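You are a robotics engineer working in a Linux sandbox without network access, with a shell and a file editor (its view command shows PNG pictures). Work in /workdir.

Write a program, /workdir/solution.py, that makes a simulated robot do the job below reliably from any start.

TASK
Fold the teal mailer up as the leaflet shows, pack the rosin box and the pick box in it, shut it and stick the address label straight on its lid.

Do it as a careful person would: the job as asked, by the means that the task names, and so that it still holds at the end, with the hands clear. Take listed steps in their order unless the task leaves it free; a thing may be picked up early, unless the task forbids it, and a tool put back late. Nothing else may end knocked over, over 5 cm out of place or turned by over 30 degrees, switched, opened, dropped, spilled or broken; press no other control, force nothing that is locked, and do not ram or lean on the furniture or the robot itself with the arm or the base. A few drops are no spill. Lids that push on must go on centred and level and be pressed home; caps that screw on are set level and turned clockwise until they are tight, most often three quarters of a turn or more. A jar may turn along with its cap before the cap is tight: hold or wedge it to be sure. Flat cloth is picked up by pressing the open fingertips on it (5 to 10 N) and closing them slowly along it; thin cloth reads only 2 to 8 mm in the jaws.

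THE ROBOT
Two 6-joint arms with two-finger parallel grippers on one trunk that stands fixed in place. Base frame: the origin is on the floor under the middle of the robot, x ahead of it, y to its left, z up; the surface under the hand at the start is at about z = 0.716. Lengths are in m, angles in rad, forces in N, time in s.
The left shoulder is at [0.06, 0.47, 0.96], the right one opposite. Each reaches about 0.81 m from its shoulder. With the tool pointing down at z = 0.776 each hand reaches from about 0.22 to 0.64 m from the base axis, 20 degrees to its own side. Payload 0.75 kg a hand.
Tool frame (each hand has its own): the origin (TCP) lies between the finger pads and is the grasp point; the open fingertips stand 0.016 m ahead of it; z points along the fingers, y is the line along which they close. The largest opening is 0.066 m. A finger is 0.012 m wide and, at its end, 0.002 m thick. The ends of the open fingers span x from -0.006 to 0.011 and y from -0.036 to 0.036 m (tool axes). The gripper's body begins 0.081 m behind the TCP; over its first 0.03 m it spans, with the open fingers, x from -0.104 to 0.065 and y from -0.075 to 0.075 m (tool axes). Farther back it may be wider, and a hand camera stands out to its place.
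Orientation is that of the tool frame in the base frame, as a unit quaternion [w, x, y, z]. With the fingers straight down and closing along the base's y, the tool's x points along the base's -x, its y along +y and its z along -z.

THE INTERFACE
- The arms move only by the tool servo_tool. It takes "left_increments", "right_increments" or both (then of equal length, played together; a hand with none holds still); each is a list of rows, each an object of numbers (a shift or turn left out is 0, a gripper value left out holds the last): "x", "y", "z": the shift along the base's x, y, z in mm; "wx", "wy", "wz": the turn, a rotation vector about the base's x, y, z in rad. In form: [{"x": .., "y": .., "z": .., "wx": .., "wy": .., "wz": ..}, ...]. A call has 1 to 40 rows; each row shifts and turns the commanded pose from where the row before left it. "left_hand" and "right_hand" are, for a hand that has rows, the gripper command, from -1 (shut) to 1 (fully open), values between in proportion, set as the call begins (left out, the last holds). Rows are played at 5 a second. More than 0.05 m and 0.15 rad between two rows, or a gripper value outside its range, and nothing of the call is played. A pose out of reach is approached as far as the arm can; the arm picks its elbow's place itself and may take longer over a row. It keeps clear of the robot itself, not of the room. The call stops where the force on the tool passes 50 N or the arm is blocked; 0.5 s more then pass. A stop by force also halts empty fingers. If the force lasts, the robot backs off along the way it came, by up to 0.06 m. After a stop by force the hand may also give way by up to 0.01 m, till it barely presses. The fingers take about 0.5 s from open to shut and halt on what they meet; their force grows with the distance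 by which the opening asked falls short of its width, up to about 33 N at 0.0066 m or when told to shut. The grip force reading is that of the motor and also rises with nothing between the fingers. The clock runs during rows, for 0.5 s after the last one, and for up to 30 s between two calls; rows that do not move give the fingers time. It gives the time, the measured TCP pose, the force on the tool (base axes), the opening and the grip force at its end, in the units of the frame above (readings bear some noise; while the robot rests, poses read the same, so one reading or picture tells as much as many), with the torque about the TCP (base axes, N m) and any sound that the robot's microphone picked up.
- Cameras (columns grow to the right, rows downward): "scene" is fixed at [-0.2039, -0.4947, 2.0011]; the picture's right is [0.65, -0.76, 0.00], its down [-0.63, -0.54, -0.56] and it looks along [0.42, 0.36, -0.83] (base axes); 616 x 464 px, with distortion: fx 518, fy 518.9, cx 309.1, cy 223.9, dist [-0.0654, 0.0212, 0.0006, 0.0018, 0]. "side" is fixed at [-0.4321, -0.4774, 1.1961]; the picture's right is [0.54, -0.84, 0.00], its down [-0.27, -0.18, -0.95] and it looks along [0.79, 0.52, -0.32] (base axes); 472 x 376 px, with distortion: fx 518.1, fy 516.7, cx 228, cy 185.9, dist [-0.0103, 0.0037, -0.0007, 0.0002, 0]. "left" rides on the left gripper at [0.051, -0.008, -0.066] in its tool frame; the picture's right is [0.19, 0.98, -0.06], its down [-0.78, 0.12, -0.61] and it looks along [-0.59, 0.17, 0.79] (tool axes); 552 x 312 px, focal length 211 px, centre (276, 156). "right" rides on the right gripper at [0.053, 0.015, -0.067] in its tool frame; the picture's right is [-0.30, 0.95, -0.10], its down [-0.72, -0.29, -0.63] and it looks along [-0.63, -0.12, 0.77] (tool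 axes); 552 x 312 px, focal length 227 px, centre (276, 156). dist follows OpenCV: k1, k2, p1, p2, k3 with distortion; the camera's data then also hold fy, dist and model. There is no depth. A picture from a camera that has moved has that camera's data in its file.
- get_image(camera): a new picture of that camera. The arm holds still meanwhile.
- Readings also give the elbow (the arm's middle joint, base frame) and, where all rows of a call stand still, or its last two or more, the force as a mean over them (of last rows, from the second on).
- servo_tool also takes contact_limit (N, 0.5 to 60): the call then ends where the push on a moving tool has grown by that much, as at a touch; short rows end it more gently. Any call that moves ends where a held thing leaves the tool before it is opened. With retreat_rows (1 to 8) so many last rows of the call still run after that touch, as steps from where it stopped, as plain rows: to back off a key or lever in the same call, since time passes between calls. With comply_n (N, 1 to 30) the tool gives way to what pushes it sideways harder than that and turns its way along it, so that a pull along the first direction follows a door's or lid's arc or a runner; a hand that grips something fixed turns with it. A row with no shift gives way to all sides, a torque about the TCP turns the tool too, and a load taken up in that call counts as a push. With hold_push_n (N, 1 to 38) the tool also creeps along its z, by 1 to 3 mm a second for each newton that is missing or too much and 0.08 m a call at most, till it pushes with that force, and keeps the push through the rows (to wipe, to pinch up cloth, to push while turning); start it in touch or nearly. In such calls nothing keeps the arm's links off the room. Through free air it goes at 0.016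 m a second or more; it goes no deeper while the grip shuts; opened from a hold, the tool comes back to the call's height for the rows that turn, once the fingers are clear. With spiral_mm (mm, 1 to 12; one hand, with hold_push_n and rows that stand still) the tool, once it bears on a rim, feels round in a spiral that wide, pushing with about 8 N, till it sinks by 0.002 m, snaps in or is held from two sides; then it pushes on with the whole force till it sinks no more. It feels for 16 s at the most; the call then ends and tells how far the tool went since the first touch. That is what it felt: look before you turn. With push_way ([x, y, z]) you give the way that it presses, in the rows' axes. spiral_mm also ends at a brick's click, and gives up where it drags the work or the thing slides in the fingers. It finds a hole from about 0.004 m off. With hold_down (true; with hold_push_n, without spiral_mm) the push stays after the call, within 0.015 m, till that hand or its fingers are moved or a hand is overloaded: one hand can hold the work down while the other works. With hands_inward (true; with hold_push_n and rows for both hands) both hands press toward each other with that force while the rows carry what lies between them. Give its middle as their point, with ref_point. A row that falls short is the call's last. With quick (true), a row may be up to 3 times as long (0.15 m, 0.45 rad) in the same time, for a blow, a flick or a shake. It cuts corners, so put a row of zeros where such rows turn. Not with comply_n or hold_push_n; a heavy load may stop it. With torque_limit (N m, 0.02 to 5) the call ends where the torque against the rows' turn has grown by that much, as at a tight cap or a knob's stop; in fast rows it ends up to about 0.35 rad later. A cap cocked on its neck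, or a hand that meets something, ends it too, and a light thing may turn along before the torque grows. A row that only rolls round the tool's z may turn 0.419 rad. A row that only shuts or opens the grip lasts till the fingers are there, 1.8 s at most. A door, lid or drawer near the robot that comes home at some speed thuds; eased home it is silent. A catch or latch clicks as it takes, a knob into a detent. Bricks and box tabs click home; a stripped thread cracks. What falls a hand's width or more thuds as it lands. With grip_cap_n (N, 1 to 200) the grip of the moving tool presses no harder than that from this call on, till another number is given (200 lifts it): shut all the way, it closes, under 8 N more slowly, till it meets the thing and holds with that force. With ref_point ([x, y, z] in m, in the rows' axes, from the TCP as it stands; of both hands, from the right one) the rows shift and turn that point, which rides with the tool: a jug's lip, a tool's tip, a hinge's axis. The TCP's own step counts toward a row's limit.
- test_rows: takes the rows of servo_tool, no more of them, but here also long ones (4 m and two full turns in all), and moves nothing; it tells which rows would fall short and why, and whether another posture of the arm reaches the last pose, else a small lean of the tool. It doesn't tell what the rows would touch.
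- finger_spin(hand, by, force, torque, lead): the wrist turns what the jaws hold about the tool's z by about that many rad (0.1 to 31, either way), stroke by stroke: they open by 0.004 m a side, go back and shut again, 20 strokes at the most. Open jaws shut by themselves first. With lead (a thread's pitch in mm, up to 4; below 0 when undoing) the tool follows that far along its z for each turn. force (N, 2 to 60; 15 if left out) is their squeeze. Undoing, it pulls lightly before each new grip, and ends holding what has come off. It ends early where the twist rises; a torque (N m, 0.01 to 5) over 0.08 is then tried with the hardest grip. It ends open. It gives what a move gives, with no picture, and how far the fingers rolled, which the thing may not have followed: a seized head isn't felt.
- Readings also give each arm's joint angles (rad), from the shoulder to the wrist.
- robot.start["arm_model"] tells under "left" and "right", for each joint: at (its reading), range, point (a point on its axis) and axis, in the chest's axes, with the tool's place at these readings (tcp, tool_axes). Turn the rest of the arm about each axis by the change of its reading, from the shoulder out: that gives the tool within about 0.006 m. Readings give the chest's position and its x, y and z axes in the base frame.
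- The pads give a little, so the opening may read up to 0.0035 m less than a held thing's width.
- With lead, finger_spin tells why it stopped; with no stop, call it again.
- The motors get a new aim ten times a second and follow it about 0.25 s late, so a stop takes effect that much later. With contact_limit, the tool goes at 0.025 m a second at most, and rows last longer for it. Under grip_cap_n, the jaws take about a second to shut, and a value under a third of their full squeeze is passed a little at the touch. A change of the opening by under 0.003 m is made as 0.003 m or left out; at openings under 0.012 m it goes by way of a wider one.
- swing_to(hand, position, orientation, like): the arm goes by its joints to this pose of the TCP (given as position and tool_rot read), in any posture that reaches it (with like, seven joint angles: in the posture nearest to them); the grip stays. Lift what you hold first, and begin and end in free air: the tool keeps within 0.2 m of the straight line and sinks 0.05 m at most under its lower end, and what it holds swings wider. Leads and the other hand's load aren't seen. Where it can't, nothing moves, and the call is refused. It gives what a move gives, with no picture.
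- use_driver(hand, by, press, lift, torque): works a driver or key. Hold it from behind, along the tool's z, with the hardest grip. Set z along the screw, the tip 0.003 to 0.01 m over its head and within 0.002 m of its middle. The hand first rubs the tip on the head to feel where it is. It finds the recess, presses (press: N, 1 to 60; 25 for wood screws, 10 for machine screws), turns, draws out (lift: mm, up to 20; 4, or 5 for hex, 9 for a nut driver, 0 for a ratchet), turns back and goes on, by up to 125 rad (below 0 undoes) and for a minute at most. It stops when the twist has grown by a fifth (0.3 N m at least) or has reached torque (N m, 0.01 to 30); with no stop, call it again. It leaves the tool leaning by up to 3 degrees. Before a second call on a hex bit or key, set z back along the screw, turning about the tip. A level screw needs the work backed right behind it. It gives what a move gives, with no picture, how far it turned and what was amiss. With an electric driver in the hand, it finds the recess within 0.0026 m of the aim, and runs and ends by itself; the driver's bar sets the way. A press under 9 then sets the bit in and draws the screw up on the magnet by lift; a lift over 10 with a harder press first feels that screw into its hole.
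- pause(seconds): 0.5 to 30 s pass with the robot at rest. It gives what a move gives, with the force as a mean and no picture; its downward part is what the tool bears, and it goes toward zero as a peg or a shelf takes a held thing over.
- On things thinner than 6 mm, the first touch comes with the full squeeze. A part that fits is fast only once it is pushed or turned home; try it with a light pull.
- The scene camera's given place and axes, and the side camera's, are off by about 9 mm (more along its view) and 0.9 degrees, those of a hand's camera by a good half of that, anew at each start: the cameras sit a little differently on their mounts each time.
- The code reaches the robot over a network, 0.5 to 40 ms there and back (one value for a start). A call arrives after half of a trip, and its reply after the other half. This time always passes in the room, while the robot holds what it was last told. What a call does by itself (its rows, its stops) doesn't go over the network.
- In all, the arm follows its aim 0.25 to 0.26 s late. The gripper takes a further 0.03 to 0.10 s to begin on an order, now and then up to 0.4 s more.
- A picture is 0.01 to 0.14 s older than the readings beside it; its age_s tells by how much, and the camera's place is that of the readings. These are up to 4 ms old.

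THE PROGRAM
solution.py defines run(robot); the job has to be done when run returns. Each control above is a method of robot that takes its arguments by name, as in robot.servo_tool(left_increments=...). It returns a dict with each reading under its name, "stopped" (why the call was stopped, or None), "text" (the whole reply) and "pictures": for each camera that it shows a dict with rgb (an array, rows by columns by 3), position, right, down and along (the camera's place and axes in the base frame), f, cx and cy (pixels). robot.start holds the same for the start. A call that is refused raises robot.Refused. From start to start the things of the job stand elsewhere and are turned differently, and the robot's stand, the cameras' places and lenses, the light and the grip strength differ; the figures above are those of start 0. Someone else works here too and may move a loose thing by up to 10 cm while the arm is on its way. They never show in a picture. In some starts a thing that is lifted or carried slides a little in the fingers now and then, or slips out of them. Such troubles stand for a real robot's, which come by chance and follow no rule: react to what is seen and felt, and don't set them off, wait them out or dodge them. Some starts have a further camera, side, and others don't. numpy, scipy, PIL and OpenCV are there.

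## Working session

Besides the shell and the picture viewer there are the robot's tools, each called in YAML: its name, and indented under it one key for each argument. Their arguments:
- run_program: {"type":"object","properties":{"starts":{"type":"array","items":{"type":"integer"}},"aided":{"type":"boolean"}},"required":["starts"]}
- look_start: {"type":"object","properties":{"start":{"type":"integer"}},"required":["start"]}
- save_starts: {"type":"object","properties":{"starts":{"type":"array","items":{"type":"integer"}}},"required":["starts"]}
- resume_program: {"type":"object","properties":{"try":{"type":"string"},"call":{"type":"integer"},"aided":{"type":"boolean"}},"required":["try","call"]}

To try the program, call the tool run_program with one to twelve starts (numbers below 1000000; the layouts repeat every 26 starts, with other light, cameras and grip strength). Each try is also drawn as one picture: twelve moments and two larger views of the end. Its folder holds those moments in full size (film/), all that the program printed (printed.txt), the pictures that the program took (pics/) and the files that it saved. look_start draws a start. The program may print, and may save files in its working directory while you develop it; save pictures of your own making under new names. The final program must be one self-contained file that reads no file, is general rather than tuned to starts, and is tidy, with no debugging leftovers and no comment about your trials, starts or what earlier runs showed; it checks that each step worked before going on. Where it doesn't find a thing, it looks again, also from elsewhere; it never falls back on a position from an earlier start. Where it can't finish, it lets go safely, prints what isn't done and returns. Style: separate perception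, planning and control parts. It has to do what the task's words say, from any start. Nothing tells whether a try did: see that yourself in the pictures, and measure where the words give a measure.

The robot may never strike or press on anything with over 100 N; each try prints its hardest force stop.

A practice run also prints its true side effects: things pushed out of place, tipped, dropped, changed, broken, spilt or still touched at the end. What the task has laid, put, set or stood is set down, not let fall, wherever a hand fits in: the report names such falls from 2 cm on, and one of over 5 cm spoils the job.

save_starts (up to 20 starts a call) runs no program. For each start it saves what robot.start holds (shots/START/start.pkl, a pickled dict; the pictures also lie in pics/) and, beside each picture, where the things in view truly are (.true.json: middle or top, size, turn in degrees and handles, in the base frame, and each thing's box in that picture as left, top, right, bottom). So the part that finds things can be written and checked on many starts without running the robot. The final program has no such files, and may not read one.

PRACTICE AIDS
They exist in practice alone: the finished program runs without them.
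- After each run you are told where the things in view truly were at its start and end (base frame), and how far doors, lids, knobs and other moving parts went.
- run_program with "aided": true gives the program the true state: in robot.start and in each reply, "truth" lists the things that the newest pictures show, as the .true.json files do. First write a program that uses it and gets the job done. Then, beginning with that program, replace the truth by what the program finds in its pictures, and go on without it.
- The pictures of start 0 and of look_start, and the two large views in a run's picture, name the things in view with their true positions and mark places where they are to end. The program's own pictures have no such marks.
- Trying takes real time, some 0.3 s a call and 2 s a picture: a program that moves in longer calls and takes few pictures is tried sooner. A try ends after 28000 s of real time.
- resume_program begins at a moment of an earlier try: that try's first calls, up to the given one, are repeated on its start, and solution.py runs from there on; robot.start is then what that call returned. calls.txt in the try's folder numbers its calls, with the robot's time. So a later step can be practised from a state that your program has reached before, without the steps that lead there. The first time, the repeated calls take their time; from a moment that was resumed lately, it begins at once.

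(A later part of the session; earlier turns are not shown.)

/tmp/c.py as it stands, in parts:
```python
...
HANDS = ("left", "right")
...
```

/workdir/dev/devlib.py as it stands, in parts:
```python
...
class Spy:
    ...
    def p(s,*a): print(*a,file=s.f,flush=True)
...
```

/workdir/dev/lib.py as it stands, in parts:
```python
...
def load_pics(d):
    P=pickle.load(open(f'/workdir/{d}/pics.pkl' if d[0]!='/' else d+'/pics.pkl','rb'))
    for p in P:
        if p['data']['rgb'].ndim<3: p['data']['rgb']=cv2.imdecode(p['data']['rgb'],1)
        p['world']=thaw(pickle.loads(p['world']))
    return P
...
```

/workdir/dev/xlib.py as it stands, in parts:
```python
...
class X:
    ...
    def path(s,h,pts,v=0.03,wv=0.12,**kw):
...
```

```bash
cd /workdir && cat src/f_job.py
```

```text
# ======================================================================================
# The job
# ======================================================================================

PARKED = Place(230, -40, 150, out=10, fore=10, twist=45)
ASIDE = Place(300, -85, 260)
CALIBRATION = (Place(40, 50, 170, fore=-5, twist=90), Place(30, -10, 130, out=15, twist=63), Place(10, 40, 110),
               Place(115, 10, 70, out=25), Place(120, -50, 75, fore=-10, twist=-59), Place(100, -40, 60, out=10),
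               Place(110, 60, 65, out=30, twist=90), Place(120, 0, 90, out=-5, twist=121), Place(100, -20, 200, out=10, fore=12, twist=100))
OVERLOOK = (Place(200, -45, 210), Place(350, -45, 210), Place(500, -65, 210))
HOLD = Place(146, 0, 3, out=44)
HOLD_WALL = Place(72, -10, 68, out=72)


class Job:
    def __init__(self, robot):
        self.world = World(robot.start)
        self.arms = Arms(robot, self.world)

    # ---- moving about the mailer -------------------------------------------------------

    def poses(self, hand, places):
        return [self.world.mailer * place.pose(hand) for place in places]

    def together(self, places, openings=None, **options):
        """Take each hand through its places."""
        turn = self.world.mailer.R
        self.arms.move({hand: self.poses(hand, path) for hand, path in places.items()},
                       push={hand: [(place.wrench(hand) @ turn.T).ravel() for place in path] for hand, path in places.items()},
                       grip={hand: width * MM for hand, width in (openings or {}).items() if width is not None}, **options)

    def go(self, hand, *places, opening=None, **options):
        self.together({hand: places}, {hand: opening}, **options)

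    def fly(self, hand, first, *places, opening=None):
        poses = self.poses(hand, (first, *places))
        self.arms.move({hand: self.arms.swing(hand, poses[0]) + poses[1:]}, speed=0.2, free=True,
                       grip=None if opening is None else {hand: opening * MM})

    def settle(self, hand, *places, within=1.5, opening=None):
        self.arms.reach({hand: self.poses(hand, places)}, within * MM,
                        grip=None if opening is None else {hand: opening * MM})

    @staticmethod
    def above(place):
        return place.moved(x=60, y=-15, z=30) if place.values["z"] > 50 else place.moved(x=5, z=100)

    def hold(self, hand, place=HOLD, force=20, opening=60):
        self.fly(hand, self.above(place), place.moved(z=10), opening=opening)
        self.go(hand, place, place.but(press=force), speed=0.04)

    def unhold(self, hand, place=HOLD):
        self.go(hand, place, place.moved(z=5), place.moved(z=15), self.above(place))
        self.fly(hand, PARKED)

    def tour(self, hand, frame, places):
        """A picture from each of the places that the hand can reach."""
        for place in places:
            try:
                self.arms.move({hand: self.arms.swing(hand, frame * place.pose(hand))}, speed=0.2, free=True,
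                               grip={hand: FULL_OPENING})
            except Trouble:
                continue
            yield self.arms.look(hand)
        self.arms.move({hand: self.arms.swing(hand, self.ahead() * ASIDE.pose(hand))}, speed=0.2, free=True)

    def ahead(self, x=0.385, y=0.0):
        return Pose([x, y, self.world.mailer.p[2]], rotation(-EZ * np.pi / 2))

    def calibrate(self):
        world, arms = self.world, self.arms
        pictures = arms.robot.start["pictures"]
        self.fixed = sorted(set(pictures) - set(HANDS))
        score, pose = locate_blank(world, [View(camera, data) for camera, data in pictures.items()])
        world.assume_mailer(pose, 12 * MM, 0.05)
        arms.move({hand: self.ahead() * ASIDE.pose(hand) for hand in HANDS}, free=True)
        for camera in self.fixed:
            world.see_mailer(arms.look(camera))
        frame = self.ahead(*np.clip(pose([0, 0.03, 0])[:2], (0.32, -0.08), (0.37, 0.06)))
        for hand in HANDS:
            for count, view in enumerate(self.tour(hand, frame, CALIBRATION)):
                if count < 2:
                    world.see_fingers(view)
                world.see_mailer(view)

    def look_around(self):
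        return [view for hand in HANDS for view in self.tour(hand, self.ahead(), OVERLOOK)]

    def survey(self, hand, **expected):
        pass

    def drag(self, goal, grip=Place(125, 10, 1.5, twist=90), pull=3, press=6, lean=5):
        """Slide the flat blank under two fingertips that trail behind their hands."""
        start = self.world.mailer
        stations = [start.nudged(start.twist_to(goal) * share) for share in (0, 0, 0.02, 0.25, 0.5, 0.75, 1)]
        paths, pushes = {}, {}
        for hand in HANDS:
            upright = [station * grip.pose(hand) for station in stations]
            way = unit(upright[-1].p - upright[0].p)
            paths[hand] = [pose.nudged(np.r_[0, 0, 0, cross(EZ, way) * lean * DEG]) for pose in upright]
            pushes[hand] = [np.r_[along * way - down * EZ, 0, 0, 0] for along, down in [(0, 0), (0, press)] + [(pull, press)] * 5]
        self.arms.move({hand: [path[0].shifted(80 * MM * EZ), path[0].shifted(10 * MM * EZ)] for hand, path in paths.items()},
                       grip=dict.fromkeys(HANDS, 0), free=True, speed=0.2)
        self.arms.move(paths, speed=0.06, push=pushes)
        self.world.assume_mailer(goal, 6 * MM, 0.04)
        self.arms.move({hand: [path[-1], path[-1].shifted(100 * MM * EZ)] for hand, path in paths.items()})

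    # ---- folding -----------------------------------------------------------------------

    def point(self, hand, place):
        """Where the point of the hand that the place speaks of is now (mailer's frame, mm, as for the right hand)."""
        on_hand = place.pose(hand).inverse()(place.but(aside=0).pose(hand).p)
        return (self.world.mailer.inverse() * self.world.tip(hand))(on_hand) * [SIDE[hand], 1, 1] / MM

    def pinch_up(self, hand, pivot, lean, way):
        """Raise a flat flap a little: one finger presses at the pivot, the other bites the flap's edge."""
        def leaning(angle, opening=66, press=0):
            return pivot.but(**{lean: way * angle}, press=press, aside=np.sign(pivot.values["aside"]) * opening / 2)

        self.fly(hand, pivot.moved(z=100), pivot.moved(z=30), opening=66)
        self.survey(hand)
        self.settle(hand, pivot.moved(z=5))
        self.go(hand, pivot, pivot.but(press=16), speed=0.03)
        card = self.point(hand, pivot)[2]
        self.go(hand, leaning(-4.2, press=16))
        table = self.point(hand, leaning(0, -66))[2]
        self.go(hand, leaning(np.clip((table - card) / 66 / DEG, -3.6, -1.5), press=16))
        opening = self.arms.grip(hand, 0, grip_cap_n=9) / MM
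        if not 54 < opening < 65:
            raise Trouble("the finger missed the flap's edge")
        pivot = pivot.moved(**{"y" if lean == "fore" else "x": -3 * way if lean == "fore" else -3})
        self.go(hand, *[leaning(angle, opening, 20) for angle in (0, 4, 10, 16, 22)])
        self.go(hand, leaning(22, press=8), leaning(22), leaning(22).moved(z=5), leaning(22).moved(z=60),
                opening=66, grip_cap_n=200)

    def raise_back_wall(self, hand):
        holder, held = OTHER[hand], Place(40, -15, 3, out=44)
        self.pinch_up(hand, Place(106, 51.3, 1.5, aside=-33), "fore", 1)
        hook = Place(107, 119, 0, out=5, fore=-6, aside=27)
        self.fly(hand, hook.moved(z=40), opening=54)
        self.hold(holder, held)
        self.survey(hand)
        self.settle(hand, hook.moved(z=15), hook.moved(z=2))
        path = [hook.but(z=-1.5, press=6), hook.but(y=106, z=-1.5, press=4)]
        for angle in np.linspace(15, 88, 7):
            fore = max(-6, angle - 68)
            reach, height = polar(61, angle) - polar(np.interp(angle, (45, 75), (2, 7)), 85 + fore)
            path.append(hook.but(x=105, y=47 + reach, z=height, fore=fore, out=np.interp(angle, (15, 60), (5, 22))))
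        self.go(hand, *path)
        self.arms.robot.pause(seconds=6)
        self.go(hand, *[place.moved(y=5, z=4) for place in path[:4:-1]], path[5].moved(x=8, y=5, z=35),
                path[5].moved(x=70, y=-25, z=75))
        self.unhold(holder, held)

    def fold_back_wall(self, hand):
        def pushing(angle):
            reach, height = polar(np.interp(angle, (45, 110), (90, 63)), angle) - polar(4, angle + 90)
            return Place(np.interp(angle, (45, 110), (66, 71)), 54 + reach, height, out=np.interp(angle, (130, 160), (66, 58)))

        holder = OTHER[hand]
        self.hold(holder)
        behind = pushing(45).but(y=180, z=32, out=64)
        self.fly(hand, behind.moved(x=120, y=-60, z=70), opening=0)
        self.survey(hand)
        self.go(hand, behind.moved(x=85, z=10), behind, free=True)
        self.go(hand, behind.but(y=155, z=58), *map(pushing, np.linspace(45, 163, 14)), pushing(163).but(press=4))
        self.arms.robot.pause(seconds=20)
        self.go(hand, *map(pushing, np.linspace(150, 75, 7)), pushing(75).moved(y=35), pushing(75).moved(x=110, y=35, z=20))
        self.fly(hand, PARKED)
        self.unhold(holder)

    def fold_front_wall(self, hand):
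        holder = OTHER[hand]
        self.pinch_up(hand, Place(99, -51.3, 1.5, aside=33), "fore", -1)
        hook = Place(-5, -120, 60, out=8, fore=5, aside=-33)
        self.fly(hand, hook, opening=66)
        self.hold(holder)
        self.survey(hand)
        path = [hook.but(y=-121, z=-1.5, out=5, press=6), hook.but(y=-109, z=-1.5, out=5, press=4)]
        for angle in np.linspace(25, 165, 15):
            reach, height = polar(61, angle) - polar(13, max(angle, 60)) - polar(1.5, angle + 90)
            path.append(hook.but(y=-52 - reach, z=height, fore=np.interp(angle, (30, 150), (5, 30)),
                                 aside=-33 if angle < 70 else -22))
        self.settle(hand, path[0].moved(z=20), path[0].moved(z=3))
        self.go(hand, *path[:7], speed=0.1)
        self.go(hand, *path[7:], path[-1].but(press=4), speed=0.1, opening=44)
        self.arms.robot.pause(seconds=4)
        self.go(hand, *path[:8:-1], path[8].but(y=-70, z=55), path[8].but(y=-75, z=75), path[8].but(x=100, y=-80, z=100), speed=0.15)
        self.unhold(holder)

    def fold_ears(self, hand):
        holder = OTHER[hand]
        self.survey(hand)
        self.hold(holder)
        for end in (1, -1):
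            track = ((36, -26, 10, 46), (39, 0, 11, 47), (34, 22, 19, 52), (25, 35, 26, 55), (12, 40, 32, 58),
                     (-3, 38, 35, 60), (-16, 31, 36, 61), (-23, 19, 37, 62))
            path = [Place(90 + x, end * (54 - y), z, out=out, aside=-24 * end) for x, y, z, out in track]
            start = path[0].but(x=100, y=106 * end, z=16, out=50, aside=0)
            self.fly(hand, start.moved(x=55, z=100), start.moved(x=30, z=50), start, opening=0)
            self.go(hand, start.but(x=115, y=96 * end), path[0].but(aside=0), path[1].but(aside=0))
            self.go(hand, path[2], opening=48)
            self.go(hand, *path[3:], speed=0.03)
            pinch = path[-1].but(y=end * 50, aside=0)
            self.go(hand, pinch, pinch, pinch, opening=9)
            self.arms.robot.pause(seconds=2)
            self.go(hand, *path[:2:-1], path[3].moved(x=22, z=15), path[3].moved(x=30, z=85), opening=48)
        self.fly(hand, PARKED)
        self.unhold(holder)

    def roll_side(self, hand, held):
        other = OTHER[hand]
        self.pinch_up(hand, Place(159, 0, 1.5, twist=-90, aside=33), "out", -1)
        hook = Place(227, -8, 3, out=4, fore=4, twist=-90, aside=-33)
        self.go(hand, hook.moved(z=45), opening=66, free=True)
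        self.hold(other, held)
        self.survey(hand)
        self.go(hand, hook, free=True)
        curl = ((216, 3), (211, 22), (200, 45), (180, 73), (150, 92), (115, 104), (85, 104))
        self.go(hand, *[hook.but(x=x, z=z, fore=np.interp(x, (120, 200), (16, 4))) for x, z in curl])
        self.go(hand, hook.but(x=140, z=125, fore=16), hook.but(x=240, y=-20, z=135))
        top = Place(62, 15, 74, out=72)
        self.fly(hand, top.but(x=215, z=130, out=25), top.but(x=200, z=62, out=30), opening=14)
        self.go(hand, top.but(x=165, z=62, out=38), top.but(x=135, z=80, out=50), top.but(x=100, z=98, out=66), top.but(x=70, z=97), top.but(z=85, press=2),
                top.but(press=10), speed=0.08)
        self.go(hand, top.but(z=68, press=20))
        self.arms.robot.pause(seconds=8)
        self.go(hand, top, top.moved(z=20), top.moved(x=80, z=50), top.moved(x=150, y=-30, z=70))

    def lock_side(self, hand):
        def pushing(angle):
            reach, height = polar(np.interp(angle, (50, 80), (62, 54)), angle) + polar(2.5, angle - 90)
            return Place(93.2 + reach, -3, height, out=17, fore=8, twist=-90, aside=-25)

        def squeezing(lean, opening, depth):
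            place = pushing(90).but(out=lean, aside=-opening / 2)
            x, z = np.array([96, 64.5]) - polar(depth, 90 - lean) - polar(0.089 * depth * (lean < 0), -lean)
            return place.but(x=max(x, 97) if lean > 0 else x, z=z)

        self.arms.heard = ""
        self.fly(hand, pushing(30).moved(x=80, z=100), pushing(30).moved(x=35, z=30), opening=50)
        self.go(hand, *map(pushing, (45, 55, 65, 76, 88)), squeezing(8, 50, 12), squeezing(-10, 50, 20))
        for lean, opening, depth in ((-24, 42, 32), (-24, 33, 34), (-22, 26, 35), (-19, 0, 36)):
            self.go(hand, squeezing(lean, max(opening, 21), depth), opening=opening)
        return self.seat(hand, squeezing(-19, 21, 36))

    def seat(self, hand, shut):
        self.arms.heard = ""
        self.go(hand, shut, opening=0, grip_cap_n=8)
        for force in (12, 18, 23, 28, 33):
            if self.arms.heard.count("click") < 2:
                self.go(hand, shut.but(press=force, inward=-3))
        self.go(hand, shut.moved(z=4))
        self.go(hand, Place(89, -3, 32, out=-15, fore=8, twist=-90), opening=40, grip_cap_n=200)
        if self.arms.heard.count("click") < 2:
            raise Trouble("the tabs did not click into their slots")
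        self.go(hand, Place(89, -3, 45, out=-8, fore=8, twist=-90), Place(89, -3, 80, fore=8, twist=-90),
                Place(130, -20, 120, fore=8, twist=-90))

    def fold_side(self, hand, held):
        self.roll_side(hand, held)
        self.lock_side(hand)
        self.fly(hand, PARKED)
        self.unhold(OTHER[hand], held)

    def fold_tuck(self, hand):
        """Take the tuck flap by its side edge and roll it over with the wrist."""
        self.survey(hand)
        _, y, z = panel_poses(Pose(), self.world.creases)["tuck"](PANELS["tuck"].pivot) / MM

        def rolled(angle):
            up, ahead = polar(32, angle)
            return Place(54, y - ahead, z + up, out=90, twist=180, fore=angle)

        self.fly(hand, rolled(0).but(x=150, y=0, z=230), rolled(0).but(x=105), opening=40)
        self.settle(hand, rolled(0))
        self.arms.grip(hand, 0)
        self.go(hand, *[rolled(angle).moved(fore=min(angle, 12)) for angle in np.linspace(10, 150, 15)], opening=0)
        self.arms.robot.pause(seconds=8)
        self.go(hand, *map(rolled, np.linspace(140, 90, 6)))
        self.go(hand, rolled(90), rolled(90), rolled(90).but(x=100), rolled(90).moved(x=110, y=-30), opening=36)

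    def fold_wing(self, hand):
        self.survey(hand)
        _, y, z = panel_poses(Pose(), self.world.creases)["lid"]([0, 172 * MM, 0]) / MM
        track = ((42, 0), (37, 23), (27, 37), (13, 43), (-3, 41), (-17, 33), (-24, 20))
        path = [Place(82 + x, y - ahead, z, out=72, aside=-24) for x, ahead in track]
        start = path[0].but(y=y + 22, aside=0)
        self.fly(hand, start.moved(x=70, y=-50, z=20), start.moved(x=40), start, opening=0)
        self.go(hand, path[0].but(aside=0))
        self.go(hand, path[1], opening=48)
        self.go(hand, *path[2:], speed=0.04)
        pinch = path[-1].but(y=y - 4, aside=0)
        self.go(hand, pinch, pinch, pinch, opening=9)
        self.arms.robot.pause(seconds=1)
        self.go(hand, *path[:2:-1], path[2], path[2].moved(x=50), opening=48)

    def shut_lid(self, hand):
        """Bring the lid down with one fingertip on it and the other bending the tuck flap under."""
        self.survey(hand)
        creases = self.world.creases
        hinge = np.array([54.0, 0]) + polar(63, creases["back"] / DEG)

        def touching(lid, tuck):
            crease = hinge + polar(104.7, 90 + lid)
            return (crease - polar(42, 90 + lid) + polar(1.5, lid),
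                    crease + polar(26, 90 + lid + tuck) + polar(1.5, lid + tuck))

        def wedge(lid, tuck, opening=None):
            on_lid, on_tuck = touching(lid, tuck)
            lean = np.arctan2(*(on_lid - on_tuck)[::-1]) / DEG
            return Place(10, *on_tuck, out=np.interp(lid, (0, 45), (28, 10)), fore=max(lean, -12), aside=-(opening or np.linalg.norm(on_lid - on_tuck)) / 2)

        def pressing(lid, fore, opening):
            return Place(10, *touching(lid, 0)[0], out=10, fore=fore, aside=opening / 2)

        lid, tuck = (creases["back"] + creases["lid"]) / DEG - 90, creases["tuck"] / DEG
        self.arms.heard = ""
        self.fly(hand, wedge(lid, tuck, 48).moved(x=120, y=-40, z=40), opening=48)
        self.settle(hand, wedge(lid, tuck, 48).moved(z=35), wedge(lid, tuck, 48).moved(z=6))
        self.go(hand, *[wedge(a, b, 48).but(press=4) for a, b in np.linspace((lid, tuck), (44, 100), 8)], speed=0.04)
        self.go(hand, wedge(47, 112).but(press=4), opening=42)
        self.go(hand, wedge(50, 125).but(press=4), opening=36)
        self.go(hand, *[wedge(angle, 125).but(press=4) for angle in (56, 62, 68, 73)], speed=0.04)
        self.go(hand, pressing(74, 10, 44).but(press=3), opening=44)
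        self.go(hand, pressing(75, -2, 54).but(press=3), opening=54)
        self.go(hand, *[pressing(angle, -2, 54).but(press=5) for angle in (80, 85, 90)], speed=0.04)
        for force in (10, 16, 22):
            if "click" not in self.arms.heard:
                self.go(hand, pressing(90, -2, 54).but(press=force))
        self.go(hand, pressing(90, -2, 54), pressing(90, -2, 54).moved(z=70))
```

```bash
cd /workdir; for f in dev/lib.py dev/common.py dev/devlib.py dev/b.sh dev/s.sh dev/s0.sh dev/show.sh dev/lay.py dev/ed.py; do echo "=== $f"; cat $f; done
```

```text
=== dev/lib.py
import glob,pickle,sys,json,os
src=''.join(open(f).read() for f in sorted(glob.glob('/workdir/src/*.py')))+open('/workdir/dev/devlib.py').read()
exec(compile(src,'all','exec'),globals())
def load_pics(d):
    P=pickle.load(open(f'/workdir/{d}/pics.pkl' if d[0]!='/' else d+'/pics.pkl','rb'))
    for p in P:
        if p['data']['rgb'].ndim<3: p['data']['rgb']=cv2.imdecode(p['data']['rgb'],1)
        p['world']=thaw(pickle.loads(p['world']))
    return P
def load_ck(d,n=None):
    c=pickle.load(open(f'/workdir/{d}/ck.pkl','rb')); n,T,o=pickle.loads(zlib.decompress(base64.b64decode(c[max(c) if n is None else n]))); return T,thaw(o)
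=== dev/common.py
def aim(z,x):
    z=unit(z); x=unit(np.asarray(x,float)-z*(np.asarray(x,float)@z)); return np.c_[x,cross(z,x),z]
def lean(deg,toward): return np.sin(deg*DEG)*unit(np.r_[toward[:2],0])-np.cos(deg*DEG)*EZ
def sync(w,spread=1): w.assume_creases({n:SPY.T['teal mailer '+t]['now'] for n,t in TN.items() if 'teal mailer '+t in SPY.T},spread)
def now(n): return SPY.T['teal mailer '+TN[n]]['now']
def true_survey(self,hand,**kw):
    w=self.world; sync(w,1.5)
    if 'OPT' in globals():
        m=SPY.T['teal mailer']; w.state[w.at['mailer']]=np.r_[m['centre'][:2],SPY.robot.zt+.0015,0,0,m['yaw']*DEG]
        for h in HANDS: w.state[w.at[h,'backlash']]=0
    else:
        vs=[0]+[self.arms.look(c) for c in('scene',hand)]; sync(w,1.5); m=SPY.T['teal mailer']; SPY.p('   true',SPY.state().replace('?',''))
        w.assume_mailer(Pose(np.add(m['centre'],[.002,0,0]),rotation(EZ*m['yaw']*DEG)),3*MM,.015); w.see_mailer(vs[2])
def begin(robot,quick=True):
    Job.survey=true_survey; j=Job.__new__(Job) if 'STATE' in globals() else Job(robot)
    if 'STATE' in globals():
        o=restore()
        if isinstance(o,Arms): j.arms,j.world=o,o.world
        else: j=o
        j.arms.push={h:np.r_[p,0,0,0][:6] for h,p in j.arms.push.items()}
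    elif 'OPT' in globals() and quick:
        j.survey('left'); j.arms.move({h:j.poses(h,[Place(230,-40,150,out=20,fore=10)]) for h in HANDS},free=True)
    SPY.job=j; return j
def ft(j,h):
    w=j.world; t=w.mailer.inverse()*w.tip(h); o=w.opening[h]/2; SPY.p('   tips',(t([[0,-o,0],[0,o,0]])*1e3).round(1).tolist(),'ff',j.arms.reading[h+'_finger_force'])
def stepwise(j,least=8,cam='scene'):
    go=Job.go
    def g(self,hand,*places,press=0.,**kw):
        if len(places)<least: return go(self,hand,*places,press=press,**kw)
        for p,f in zip(places,np.broadcast_to(press,len(places))):
            go(self,hand,p,press=f,**kw); SPY.p('      F',iv(self.world.mailer.R.T@self.arms.reading[hand+'_contact_force']))
    Job.go=g
=== dev/devlib.py
# ---------------------------------------------------------------- development only
import pickle, base64, zlib, traceback, time
np.set_printoptions(linewidth=200, suppress=True)
TN={'front':'front wall','back':'back wall','lid':'lid','tuck':'tuck flap'}
for _s in HANDS: TN.update({f'{_s} front ear':f'{_s} front ear',f'{_s} back ear':f'{_s} back ear',f'{_s} outer':f'{_s} outer wall',f'{_s} top':f'{_s} wall top',f'{_s} inner':f'{_s} inner wall',f'{_s} wing':f'{_s} lid wing'})
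SHORT={n:''.join(w[0] for w in n.split()).upper() if ' ' in n else n for n in TN}
iv=lambda v:','.join(str(int(round(x))) for x in v)
class Spy:
    def __init__(s,robot):
        s.robot=robot; s.start=robot.start; s.Refused=robot.Refused; s.n=0; s.f=open('log.txt','w'); s.T={}; s.world=None; s.pics=[]; s.take(robot.start); s.goal={}; s.old=[]; s.wid={}
    def p(s,*a): print(*a,file=s.f,flush=True)
    def take(s,r):
        for t in r.get('truth') or []: s.T[t['name']]=t
        s.fresh={t['name'] for t in r.get('truth') or []}
    def state(s):
        m=s.T.get('teal mailer')
        if not m: return ''
        return ' '.join(f"{SHORT[n]}={s.T['teal mailer '+t]['now']:.0f}"+('' if 'teal mailer '+t in s.fresh else '?') for n,t in TN.items() if abs(s.T.get('teal mailer '+t,{}).get('now',0))>0.6)+f" M{','.join(str(round(v*1e3)) for v in m['centre'])}/{m['yaw']:.0f}"+(f"/tilt{m['tilt']}" if m['tilt'] else '')+('' if 'teal mailer' in s.fresh else '?')
    def servo_tool(s,**kw):
        r=s.robot.servo_tool(**kw); s.n+=1; s.take(r); s.last=kw; s.r=r
        return r
    def after(s):
        r=s.r; w=s.world; o=f'{s.n} '
        for h in HANDS:
            if h+'_increments' in s.last:
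                t=w.mailer.inverse()*w.tip(h); o+=f"{h[0].upper()} {iv(t.p*1e3)} "
                e=w.mailer.R.T@(w.tip(h).p-s.goal[h].p)*1e3 if h in s.goal else np.zeros(3); F=w.mailer.R.T@r[h+'_contact_force']
                o+=(f"e{iv(e)} " if np.linalg.norm(e)>2 else '')+(f"F{iv(F)} " if np.linalg.norm(F)>15 else '')+(f"w{r[h+'_width']*1e3:.1f} " if abs(r[h+'_width']-s.wid.get(h,9))>4e-4 else ''); s.wid[h]=r[h+'_width']
        ex=[l for l in r['text'].split('\n') if not l.startswith(('left_','right_','t:','chest','stops so')) and 'allow' not in l]
        st=s.state().split(); old=getattr(s,'old',[]); s.old=st; s.p(' '.join(o.split()).replace('[ ','[').replace(' ]',']').replace('. ',' ').replace('.]',']'),'|',*[v for v in st if v.rstrip('?') not in [o.rstrip('?') for o in old]],*[e[:130] for e in ex if len(e)>2])
    def get_image(s,camera):
        r=s.robot.get_image(camera=camera); s.n+=1; s.take(r); s.lastpic=r['pictures'][camera]
        if s.world is not None: s.pics.append(dict(n=s.n,camera=camera,data={**r['pictures'][camera],'rgb':cv2.imencode('.png',r['pictures'][camera]['rgb'])[1]},world=pickle.dumps(freeze(s.world)),truth=dict(s.T)))
        return r
    def __getattr__(s,k):
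        def f(**kw):
            r=getattr(s.robot,k)(**kw); s.n+=1; s.take(r); s.p(s.n,k,[l for l in r['text'].split('\n') if not l.startswith(('left_','right_','t:','chest'))]); return r
        return f
def freeze(o):
    if isinstance(o,Spy): return ('@spy',)
    if type(o).__name__ in globals() and isinstance(globals()[type(o).__name__],type) and hasattr(o,'__dict__'): return ('@',type(o).__name__,id(o),{k:freeze(v) for k,v in o.__dict__.items()})
    if isinstance(o,dict): return {k:freeze(v) for k,v in o.items() if k not in('pictures',)}
    if isinstance(o,list): return [freeze(v) for v in o]
    return o
def thaw(o,spy=None,memo=None):
    memo={} if memo is None else memo
    if isinstance(o,tuple) and len(o) and isinstance(o[0],str) and o[0]=='@spy': return spy
    if isinstance(o,tuple) and len(o) and isinstance(o[0],str) and o[0]=='@':
        if o[2] not in memo:
            c=globals()[o[1]]; x=memo[o[2]]=c.__new__(c); x.__dict__.update({k:thaw(v,spy,memo) for k,v in o[3].items()})
        return memo[o[2]]
    if isinstance(o,dict): return {k:thaw(v,spy,memo) for k,v in o.items()}
    if isinstance(o,list): return [thaw(v,spy,memo) for v in o]
    return o
def overlay(world,view,raw=None):
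    im=np.ascontiguousarray((view.rgb if raw is None else raw)[:,:,::-1]).astype('u1'); im=cv2.resize(im,None,fx=2,fy=2,interpolation=cv2.INTER_CUBIC); world.place(view)
    poses=panel_poses(world.mailer,world.creases)
    for n,pn in PANELS.items():
        P=poses[n](pn.outline)
        for a,b in zip(P,np.roll(P,-1,0)):
            Q=a+np.linspace(0,1,max(2,int(np.linalg.norm(b-a)/0.004)))[:,None]*(b-a)
            for u in view.project(Q[view.shows(Q,0)]): cv2.circle(im,tuple((u*2+.5).round().astype(int).tolist()),1,(255,255,255),-1)
    if hasattr(view,'matches'):
        for u,n,o,f in zip(*view.matches[:4]): cv2.circle(im,tuple(((u+n*o*f)*2+.5).round().astype(int).tolist()),2,(0,255,0) if f and abs(o)<1.2 else (0,0,255),-1)
    return im[::-1,::-1] if view.camera in HANDS else im
def instrument(spy):
    call,move,see=Arms._call,Arms.move,World.see_mailer
    def _call(self,**kw):
        r=call(self,**kw); spy.world=self.world; spy.after(); return r
    def _move(self,paths,*a,**kw):
        autock(self)
        spy.goal={h:p if isinstance(p,Pose) else list(p)[-1] for h,p in paths.items()}; return move(self,paths,*a,**kw)
    def _see(self,view,*a,**kw):
        t0={h:self.mailer.inverse()(self.tip(h).p) for h in HANDS}; r=see(self,view,*a,**kw)
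        spy.p(spy.n,'see',view.camera,r[0],round(r[1],2),'est',(self.mailer.p*1e3).round(1),round(self.mailer.yaw/DEG,1),'dtip',*[((self.mailer.inverse()(self.tip(h).p)-t0[h])*1e3).round(1) for h in HANDS if h==view.camera],' '.join(f'{SHORT[n]}={v/DEG:.0f}' for n,v in self.creases.items() if abs(v)>0.02))
        cv2.imwrite(f'o{spy.n:03d}_{view.camera}.jpg',overlay(self,view)); return r
    jp=Arms.joint_path
    def _jp(self,hand,*a,**kw):
        q=jp(self,hand,*a,**kw)
        if q is not None and (q[:,4].min()<.25 or self.world.arms[hand].slack(q)<.06): spy.p('   tight',hand,'j5',q[:,4].min().round(2),'slack',self.world.arms[hand].slack(q).round(2))
        return q
    Arms.joint_path=_jp; grip=Arms.grip
    def _grip(self,*a,**kw): autock(self); return grip(self,*a,**kw)
    Arms._call,Arms.move,World.see_mailer,Arms.grip=_call,_move,_see,_grip
def checkpoint(name,obj):
    open(f'ck_{name}.txt','w').write(f'{SPY.n}\n'+base64.b64encode(zlib.compress(pickle.dumps((SPY.n,SPY.T,freeze(obj))))).decode()); SPY.p('CHECKPOINT',name,SPY.n)
CK={}
def autock(a):
    SPY.a=a; CK[SPY.n]=base64.b64encode(zlib.compress(pickle.dumps((SPY.n,SPY.T,freeze(getattr(SPY,'job',None) if 'job' in SPY.__dict__ else a))),1)).decode()
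def restore():
    SPY.n,T,o=pickle.loads(zlib.decompress(base64.b64decode(STATE))); SPY.T={**T,**SPY.T}; return thaw(o,SPY)
def snap(*cams):
    for c in cams:
        im=SPY.get_image(camera=c)['pictures'][c]['rgb'][:,:,::-1]; cv2.imwrite(f's{SPY.n:03d}_{c}.jpg',im[::-1,::-1] if c in HANDS else im,[1,95])
    SPY.p(SPY.n,'snap',*cams,'|',SPY.state())
def run(robot):
    global SPY
    SPY=Spy(robot); instrument(SPY)
    try: main(SPY)
    except Exception as e:
        tb=traceback.extract_tb(e.__traceback__)[2:]; SPY.p('EXC',repr(e),'>'.join(t.name for t in tb)); SPY.p('  ',*[t.line[:150] for t in tb if t.name not in('go','fly','_move','move','_rows','settle','reach')][-1:])
        t=e.__traceback__
        while t.tb_next: t=t.tb_next
        q=t.tb_frame.f_locals.get('path')
        if isinstance(q,np.ndarray): SPY.p('  q',q.min(0).round(2),q.max(0).round(2))
    finally:
        pickle.dump(SPY.pics,open('pics.pkl','wb'))
        if 'a' in SPY.__dict__: autock(SPY.a)
        pickle.dump(CK,open('ck.pkl','wb'))
=== dev/b.sh
#!/bin/bash
# b.sh "python statements using j" [run dir, call] : build solution.py for the robot
cd /workdir; (cat src/*.py dev/devlib.py dev/common.py; echo "def main(robot):"; echo "    j=begin(robot); $1") > solution.py
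if [ -n "$3" ]; then python3 -c "
import pickle;c=pickle.load(open('$2/ck.pkl','rb'))
assert $3 in c,sorted(c)
print('\nSTATE=%r'%c[$3])" >> solution.py; elif [ -n "$2" ]; then echo "STATE='$(tail -1 $2)'" >> solution.py; fi; python3 -m py_compile solution.py
=== dev/s.sh
#!/bin/bash
# s.sh "python statements using j" outname [sim options] : run in my stand-in
cd /workdir; export OMP_NUM_THREADS=1 OPENBLAS_NUM_THREADS=1; C="$1"; O=/tmp/$2; shift 2
(cat src/*.py dev/devlib.py dev/common.py; echo "def main(robot):"; echo "    j=begin(robot); $C") > $O.py
python3 dev/sim.py ${ST:-13} src=$O.py out=$O at=.385,0,-90 feeder=.37,-.34,-90 "$@" ; cut -c1-${CUT:-200} $O/log.txt | tail -${TAIL:-200}
=== dev/s0.sh
#!/bin/bash
# s0.sh start "python statements using j" outname [sim options] : my stand-in, the start's own layout
cd /workdir; export OMP_NUM_THREADS=1 OPENBLAS_NUM_THREADS=1; S=$1; C="$2"; O=/tmp/$3; shift 3
(cat src/*.py dev/devlib.py dev/common.py; echo "def main(robot):"; echo "    j=begin(robot,False); $C") > $O.py
python3 dev/sim.py $S src=$O.py out=$O err=1 "$@" ; cut -c1-${CUT:-200} $O/log.txt | tail -${TAIL:-200}
=== dev/show.sh
#!/bin/bash
# show.sh [cols] [scale] : log and montage of the snaps of the last run
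cd /workdir; python3 -c "import cv2,numpy;cv2.imwrite(\"v/a.png\",numpy.zeros((8,8),\"u1\"))"; D=${3:-$(ls -d runs/* | tail -1)}; echo $D; cut -c1-260 $D/log.txt
ls $D/s[0-9]*.jpg >/dev/null 2>&1 && python3 dev/mont.py v/a.png ${1:-3} ${2:-0.8} $D/s[0-9]*.jpg
=== dev/lay.py
from lib import *
def truth_of(n):
    T={}
    for g in glob.glob(f'/workdir/shots/{n}/pics/*.true.json'):
        for t in json.load(open(g))['things']: T[t['name']]=t
    return T
if __name__=='__main__':
  tiles=[]
  for n in range(26):
    T=truth_of(n); im=np.full((170,270,3),255,'u1'); px=lambda P:np.c_[135-P[:,1]*250,200-P[:,0]*250].round().astype('i4')
    m=T['teal mailer']; M=Pose(m['centre'],rotation(EZ*m['yaw']*DEG))
    for p in PANELS.values(): cv2.fillPoly(im,[px(M(p.outline))],(160,160,40)); cv2.polylines(im,[px(Pose([.37,0,0],rotation(-EZ*np.pi/2))(p.outline))],True,(0,0,0))
    for k,c in(('rosin box',(0,0,200)),('pick box',(0,200,230)),('label feeder',(60,60,60)),('address label',(200,200,200))):
        if k in T: t=T[k]; cv2.fillPoly(im,[px(Pose(t['centre'],rotation(EZ*t['yaw']*DEG))(np.array([[1,1,0],[1,-1,0],[-1,-1,0],[-1,1,0]])*t['size']/2))],c)
    cv2.line(im,(0,157),(270,157),(0,0,255)); cv2.putText(im,str(n),(3,14),0,.5,(0,0,0)); cv2.rectangle(im,(0,0),(269,169),(0,0,0)); tiles.append(im)
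  tiles+=[tiles[0]*0]*4; cv2.imwrite('/workdir/v/a.png',np.vstack([np.hstack(tiles[i:i+5]) for i in range(0,30,5)]))
=== dev/ed.py
def ed(f,*pairs):
    f='/workdir/'+f; s=open(f).read()
    for a,b in zip(pairs[::2],pairs[1::2]):
        if isinstance(a,tuple):
            assert s.count(a[0])==1,(s.count(a[0]),a[0]); i=s.index(a[0]); k=s.index(a[1],i+1) if a[1] else len(s); s=s[:i]+b+s[k:]
        else: assert s.count(a)==1,(s.count(a),a); s=s.replace(a,b)
    open(f,'w').write(s)
J,P,C,PL,M='src/f_job.py','src/c_perception.py','src/d_control.py','src/e_planning.py','src/b_models.py'
import sys; exec(sys.stdin.read())
```

```bash
cd /workdir && cat dev/mont.py; cat > /tmp/t.py <<'E'
import sys; sys.path.insert(0,'/workdir/dev')
from lib import *
rows=[]
for n in (2,6,23):
    P=load_pics(f'runs/056_start{n}')
    ims=[p['data']['rgb'][:,:,::-1] for p in P[-8:]]
    print([p['camera'] for p in P[-8:]])
    ims=[cv2.resize(i[::-1,::-1] if p['camera'] in HANDS else i,(440,250)) for i,p in zip(ims,P[-8:])]
    rows+= [np.hstack(ims[:4]),np.hstack(ims[4:])]
cv2.imwrite('/workdir/v/a.png',np.vstack(rows))
E
python3 /tmp/t.py
```

```text
import sys,cv2,numpy as np,glob
# usage: mont.py out cols scale [rot] files...
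def mont(out,cols,scale,files,rot=False):
    ims=[]
    for f in files:
        im=cv2.imread(f) if isinstance(f,str) else f
        if rot: im=im[::-1,::-1].copy()
        im=cv2.resize(im,None,fx=scale,fy=scale,interpolation=cv2.INTER_CUBIC if scale>1 else cv2.INTER_AREA)
        if isinstance(f,str): cv2.putText(im,f.split('/')[-1][:-4],(3,14),0,0.5,(0,255,255),1)
        ims.append(im)
    H=max(i.shape[0] for i in ims);W=max(i.shape[1] for i in ims)
    rows=(len(ims)+cols-1)//cols
    o=np.zeros((rows*H,cols*W,3),np.uint8)
    for k,i in enumerate(ims): o[k//cols*H:k//cols*H+i.shape[0],k%cols*W:k%cols*W+i.shape[1]]=i
    cv2.imwrite(out,o)
if __name__=='__main__':
    a=sys.argv[1:]; rot=a[3]=='rot'
    mont(a[0],int(a[1]),float(a[2]),a[4:] if rot else a[3:],rot)
['left', 'left', 'left', 'right', 'right', 'right', 'scene', 'side']
['left', 'left', 'left', 'right', 'right', 'right', 'scene', 'side']
['left', 'left', 'left', 'right', 'right', 'right', 'scene', 'side']
```

View /workdir/v/a.png

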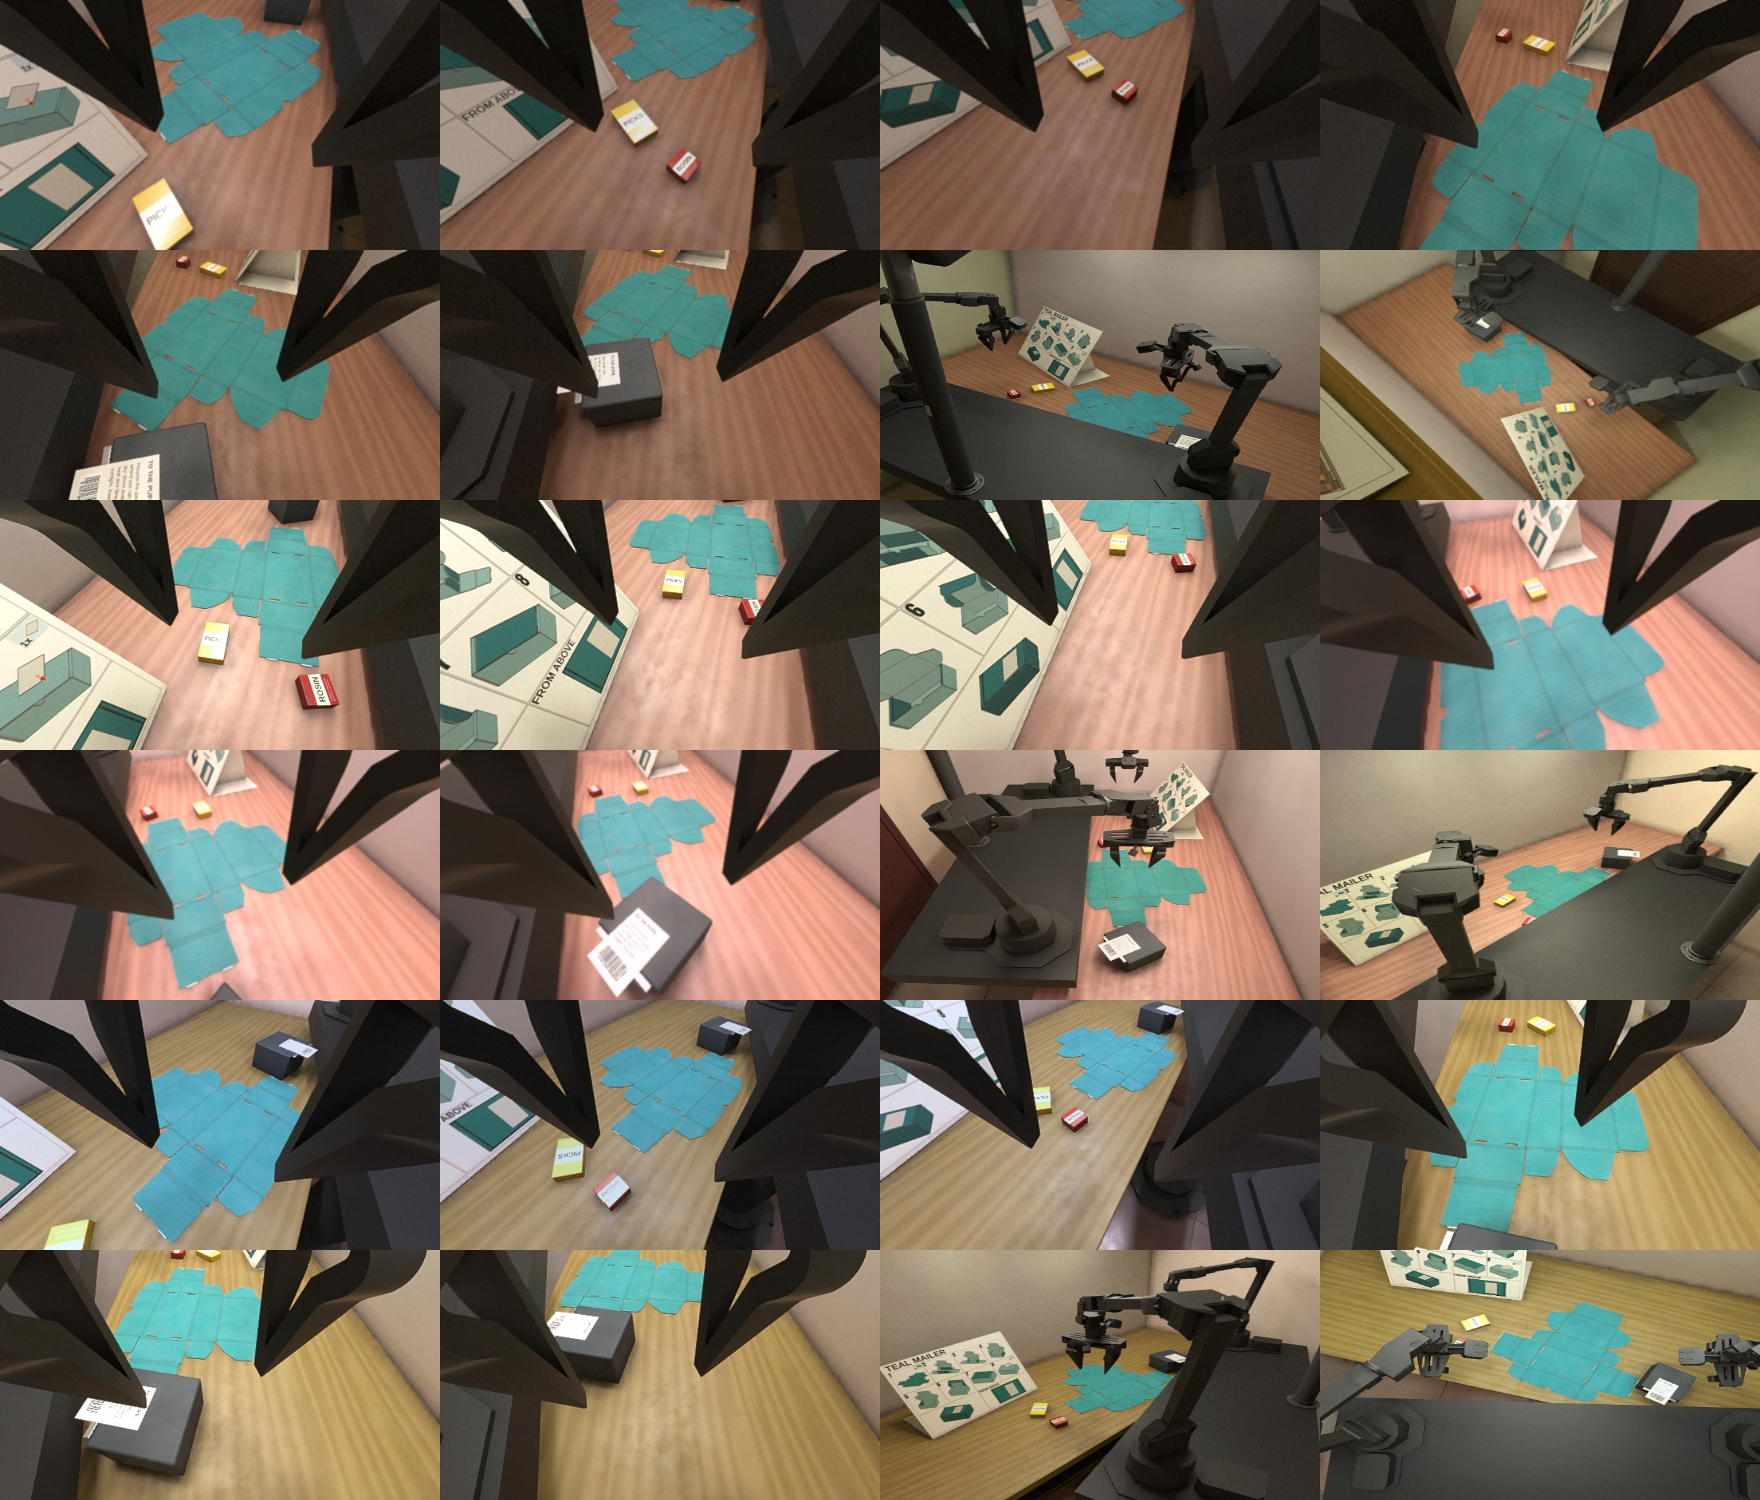

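save_starts:
  starts: [28,32,1006,5023]

```text
shots/28: start.pkl, pics/000_scene.true.json, pics/000_right.true.json, pics/000_left.true.json, pics/000_side.true.json
shots/32: start.pkl, pics/000_scene.true.json, pics/000_right.true.json, pics/000_left.true.json, pics/000_side.true.json
shots/1006: start.pkl, pics/000_scene.true.json, pics/000_right.true.json, pics/000_left.true.json, pics/000_side.true.json
shots/5023: start.pkl, pics/000_scene.true.json, pics/000_right.true.json, pics/000_left.true.json, pics/000_side.true.json
```

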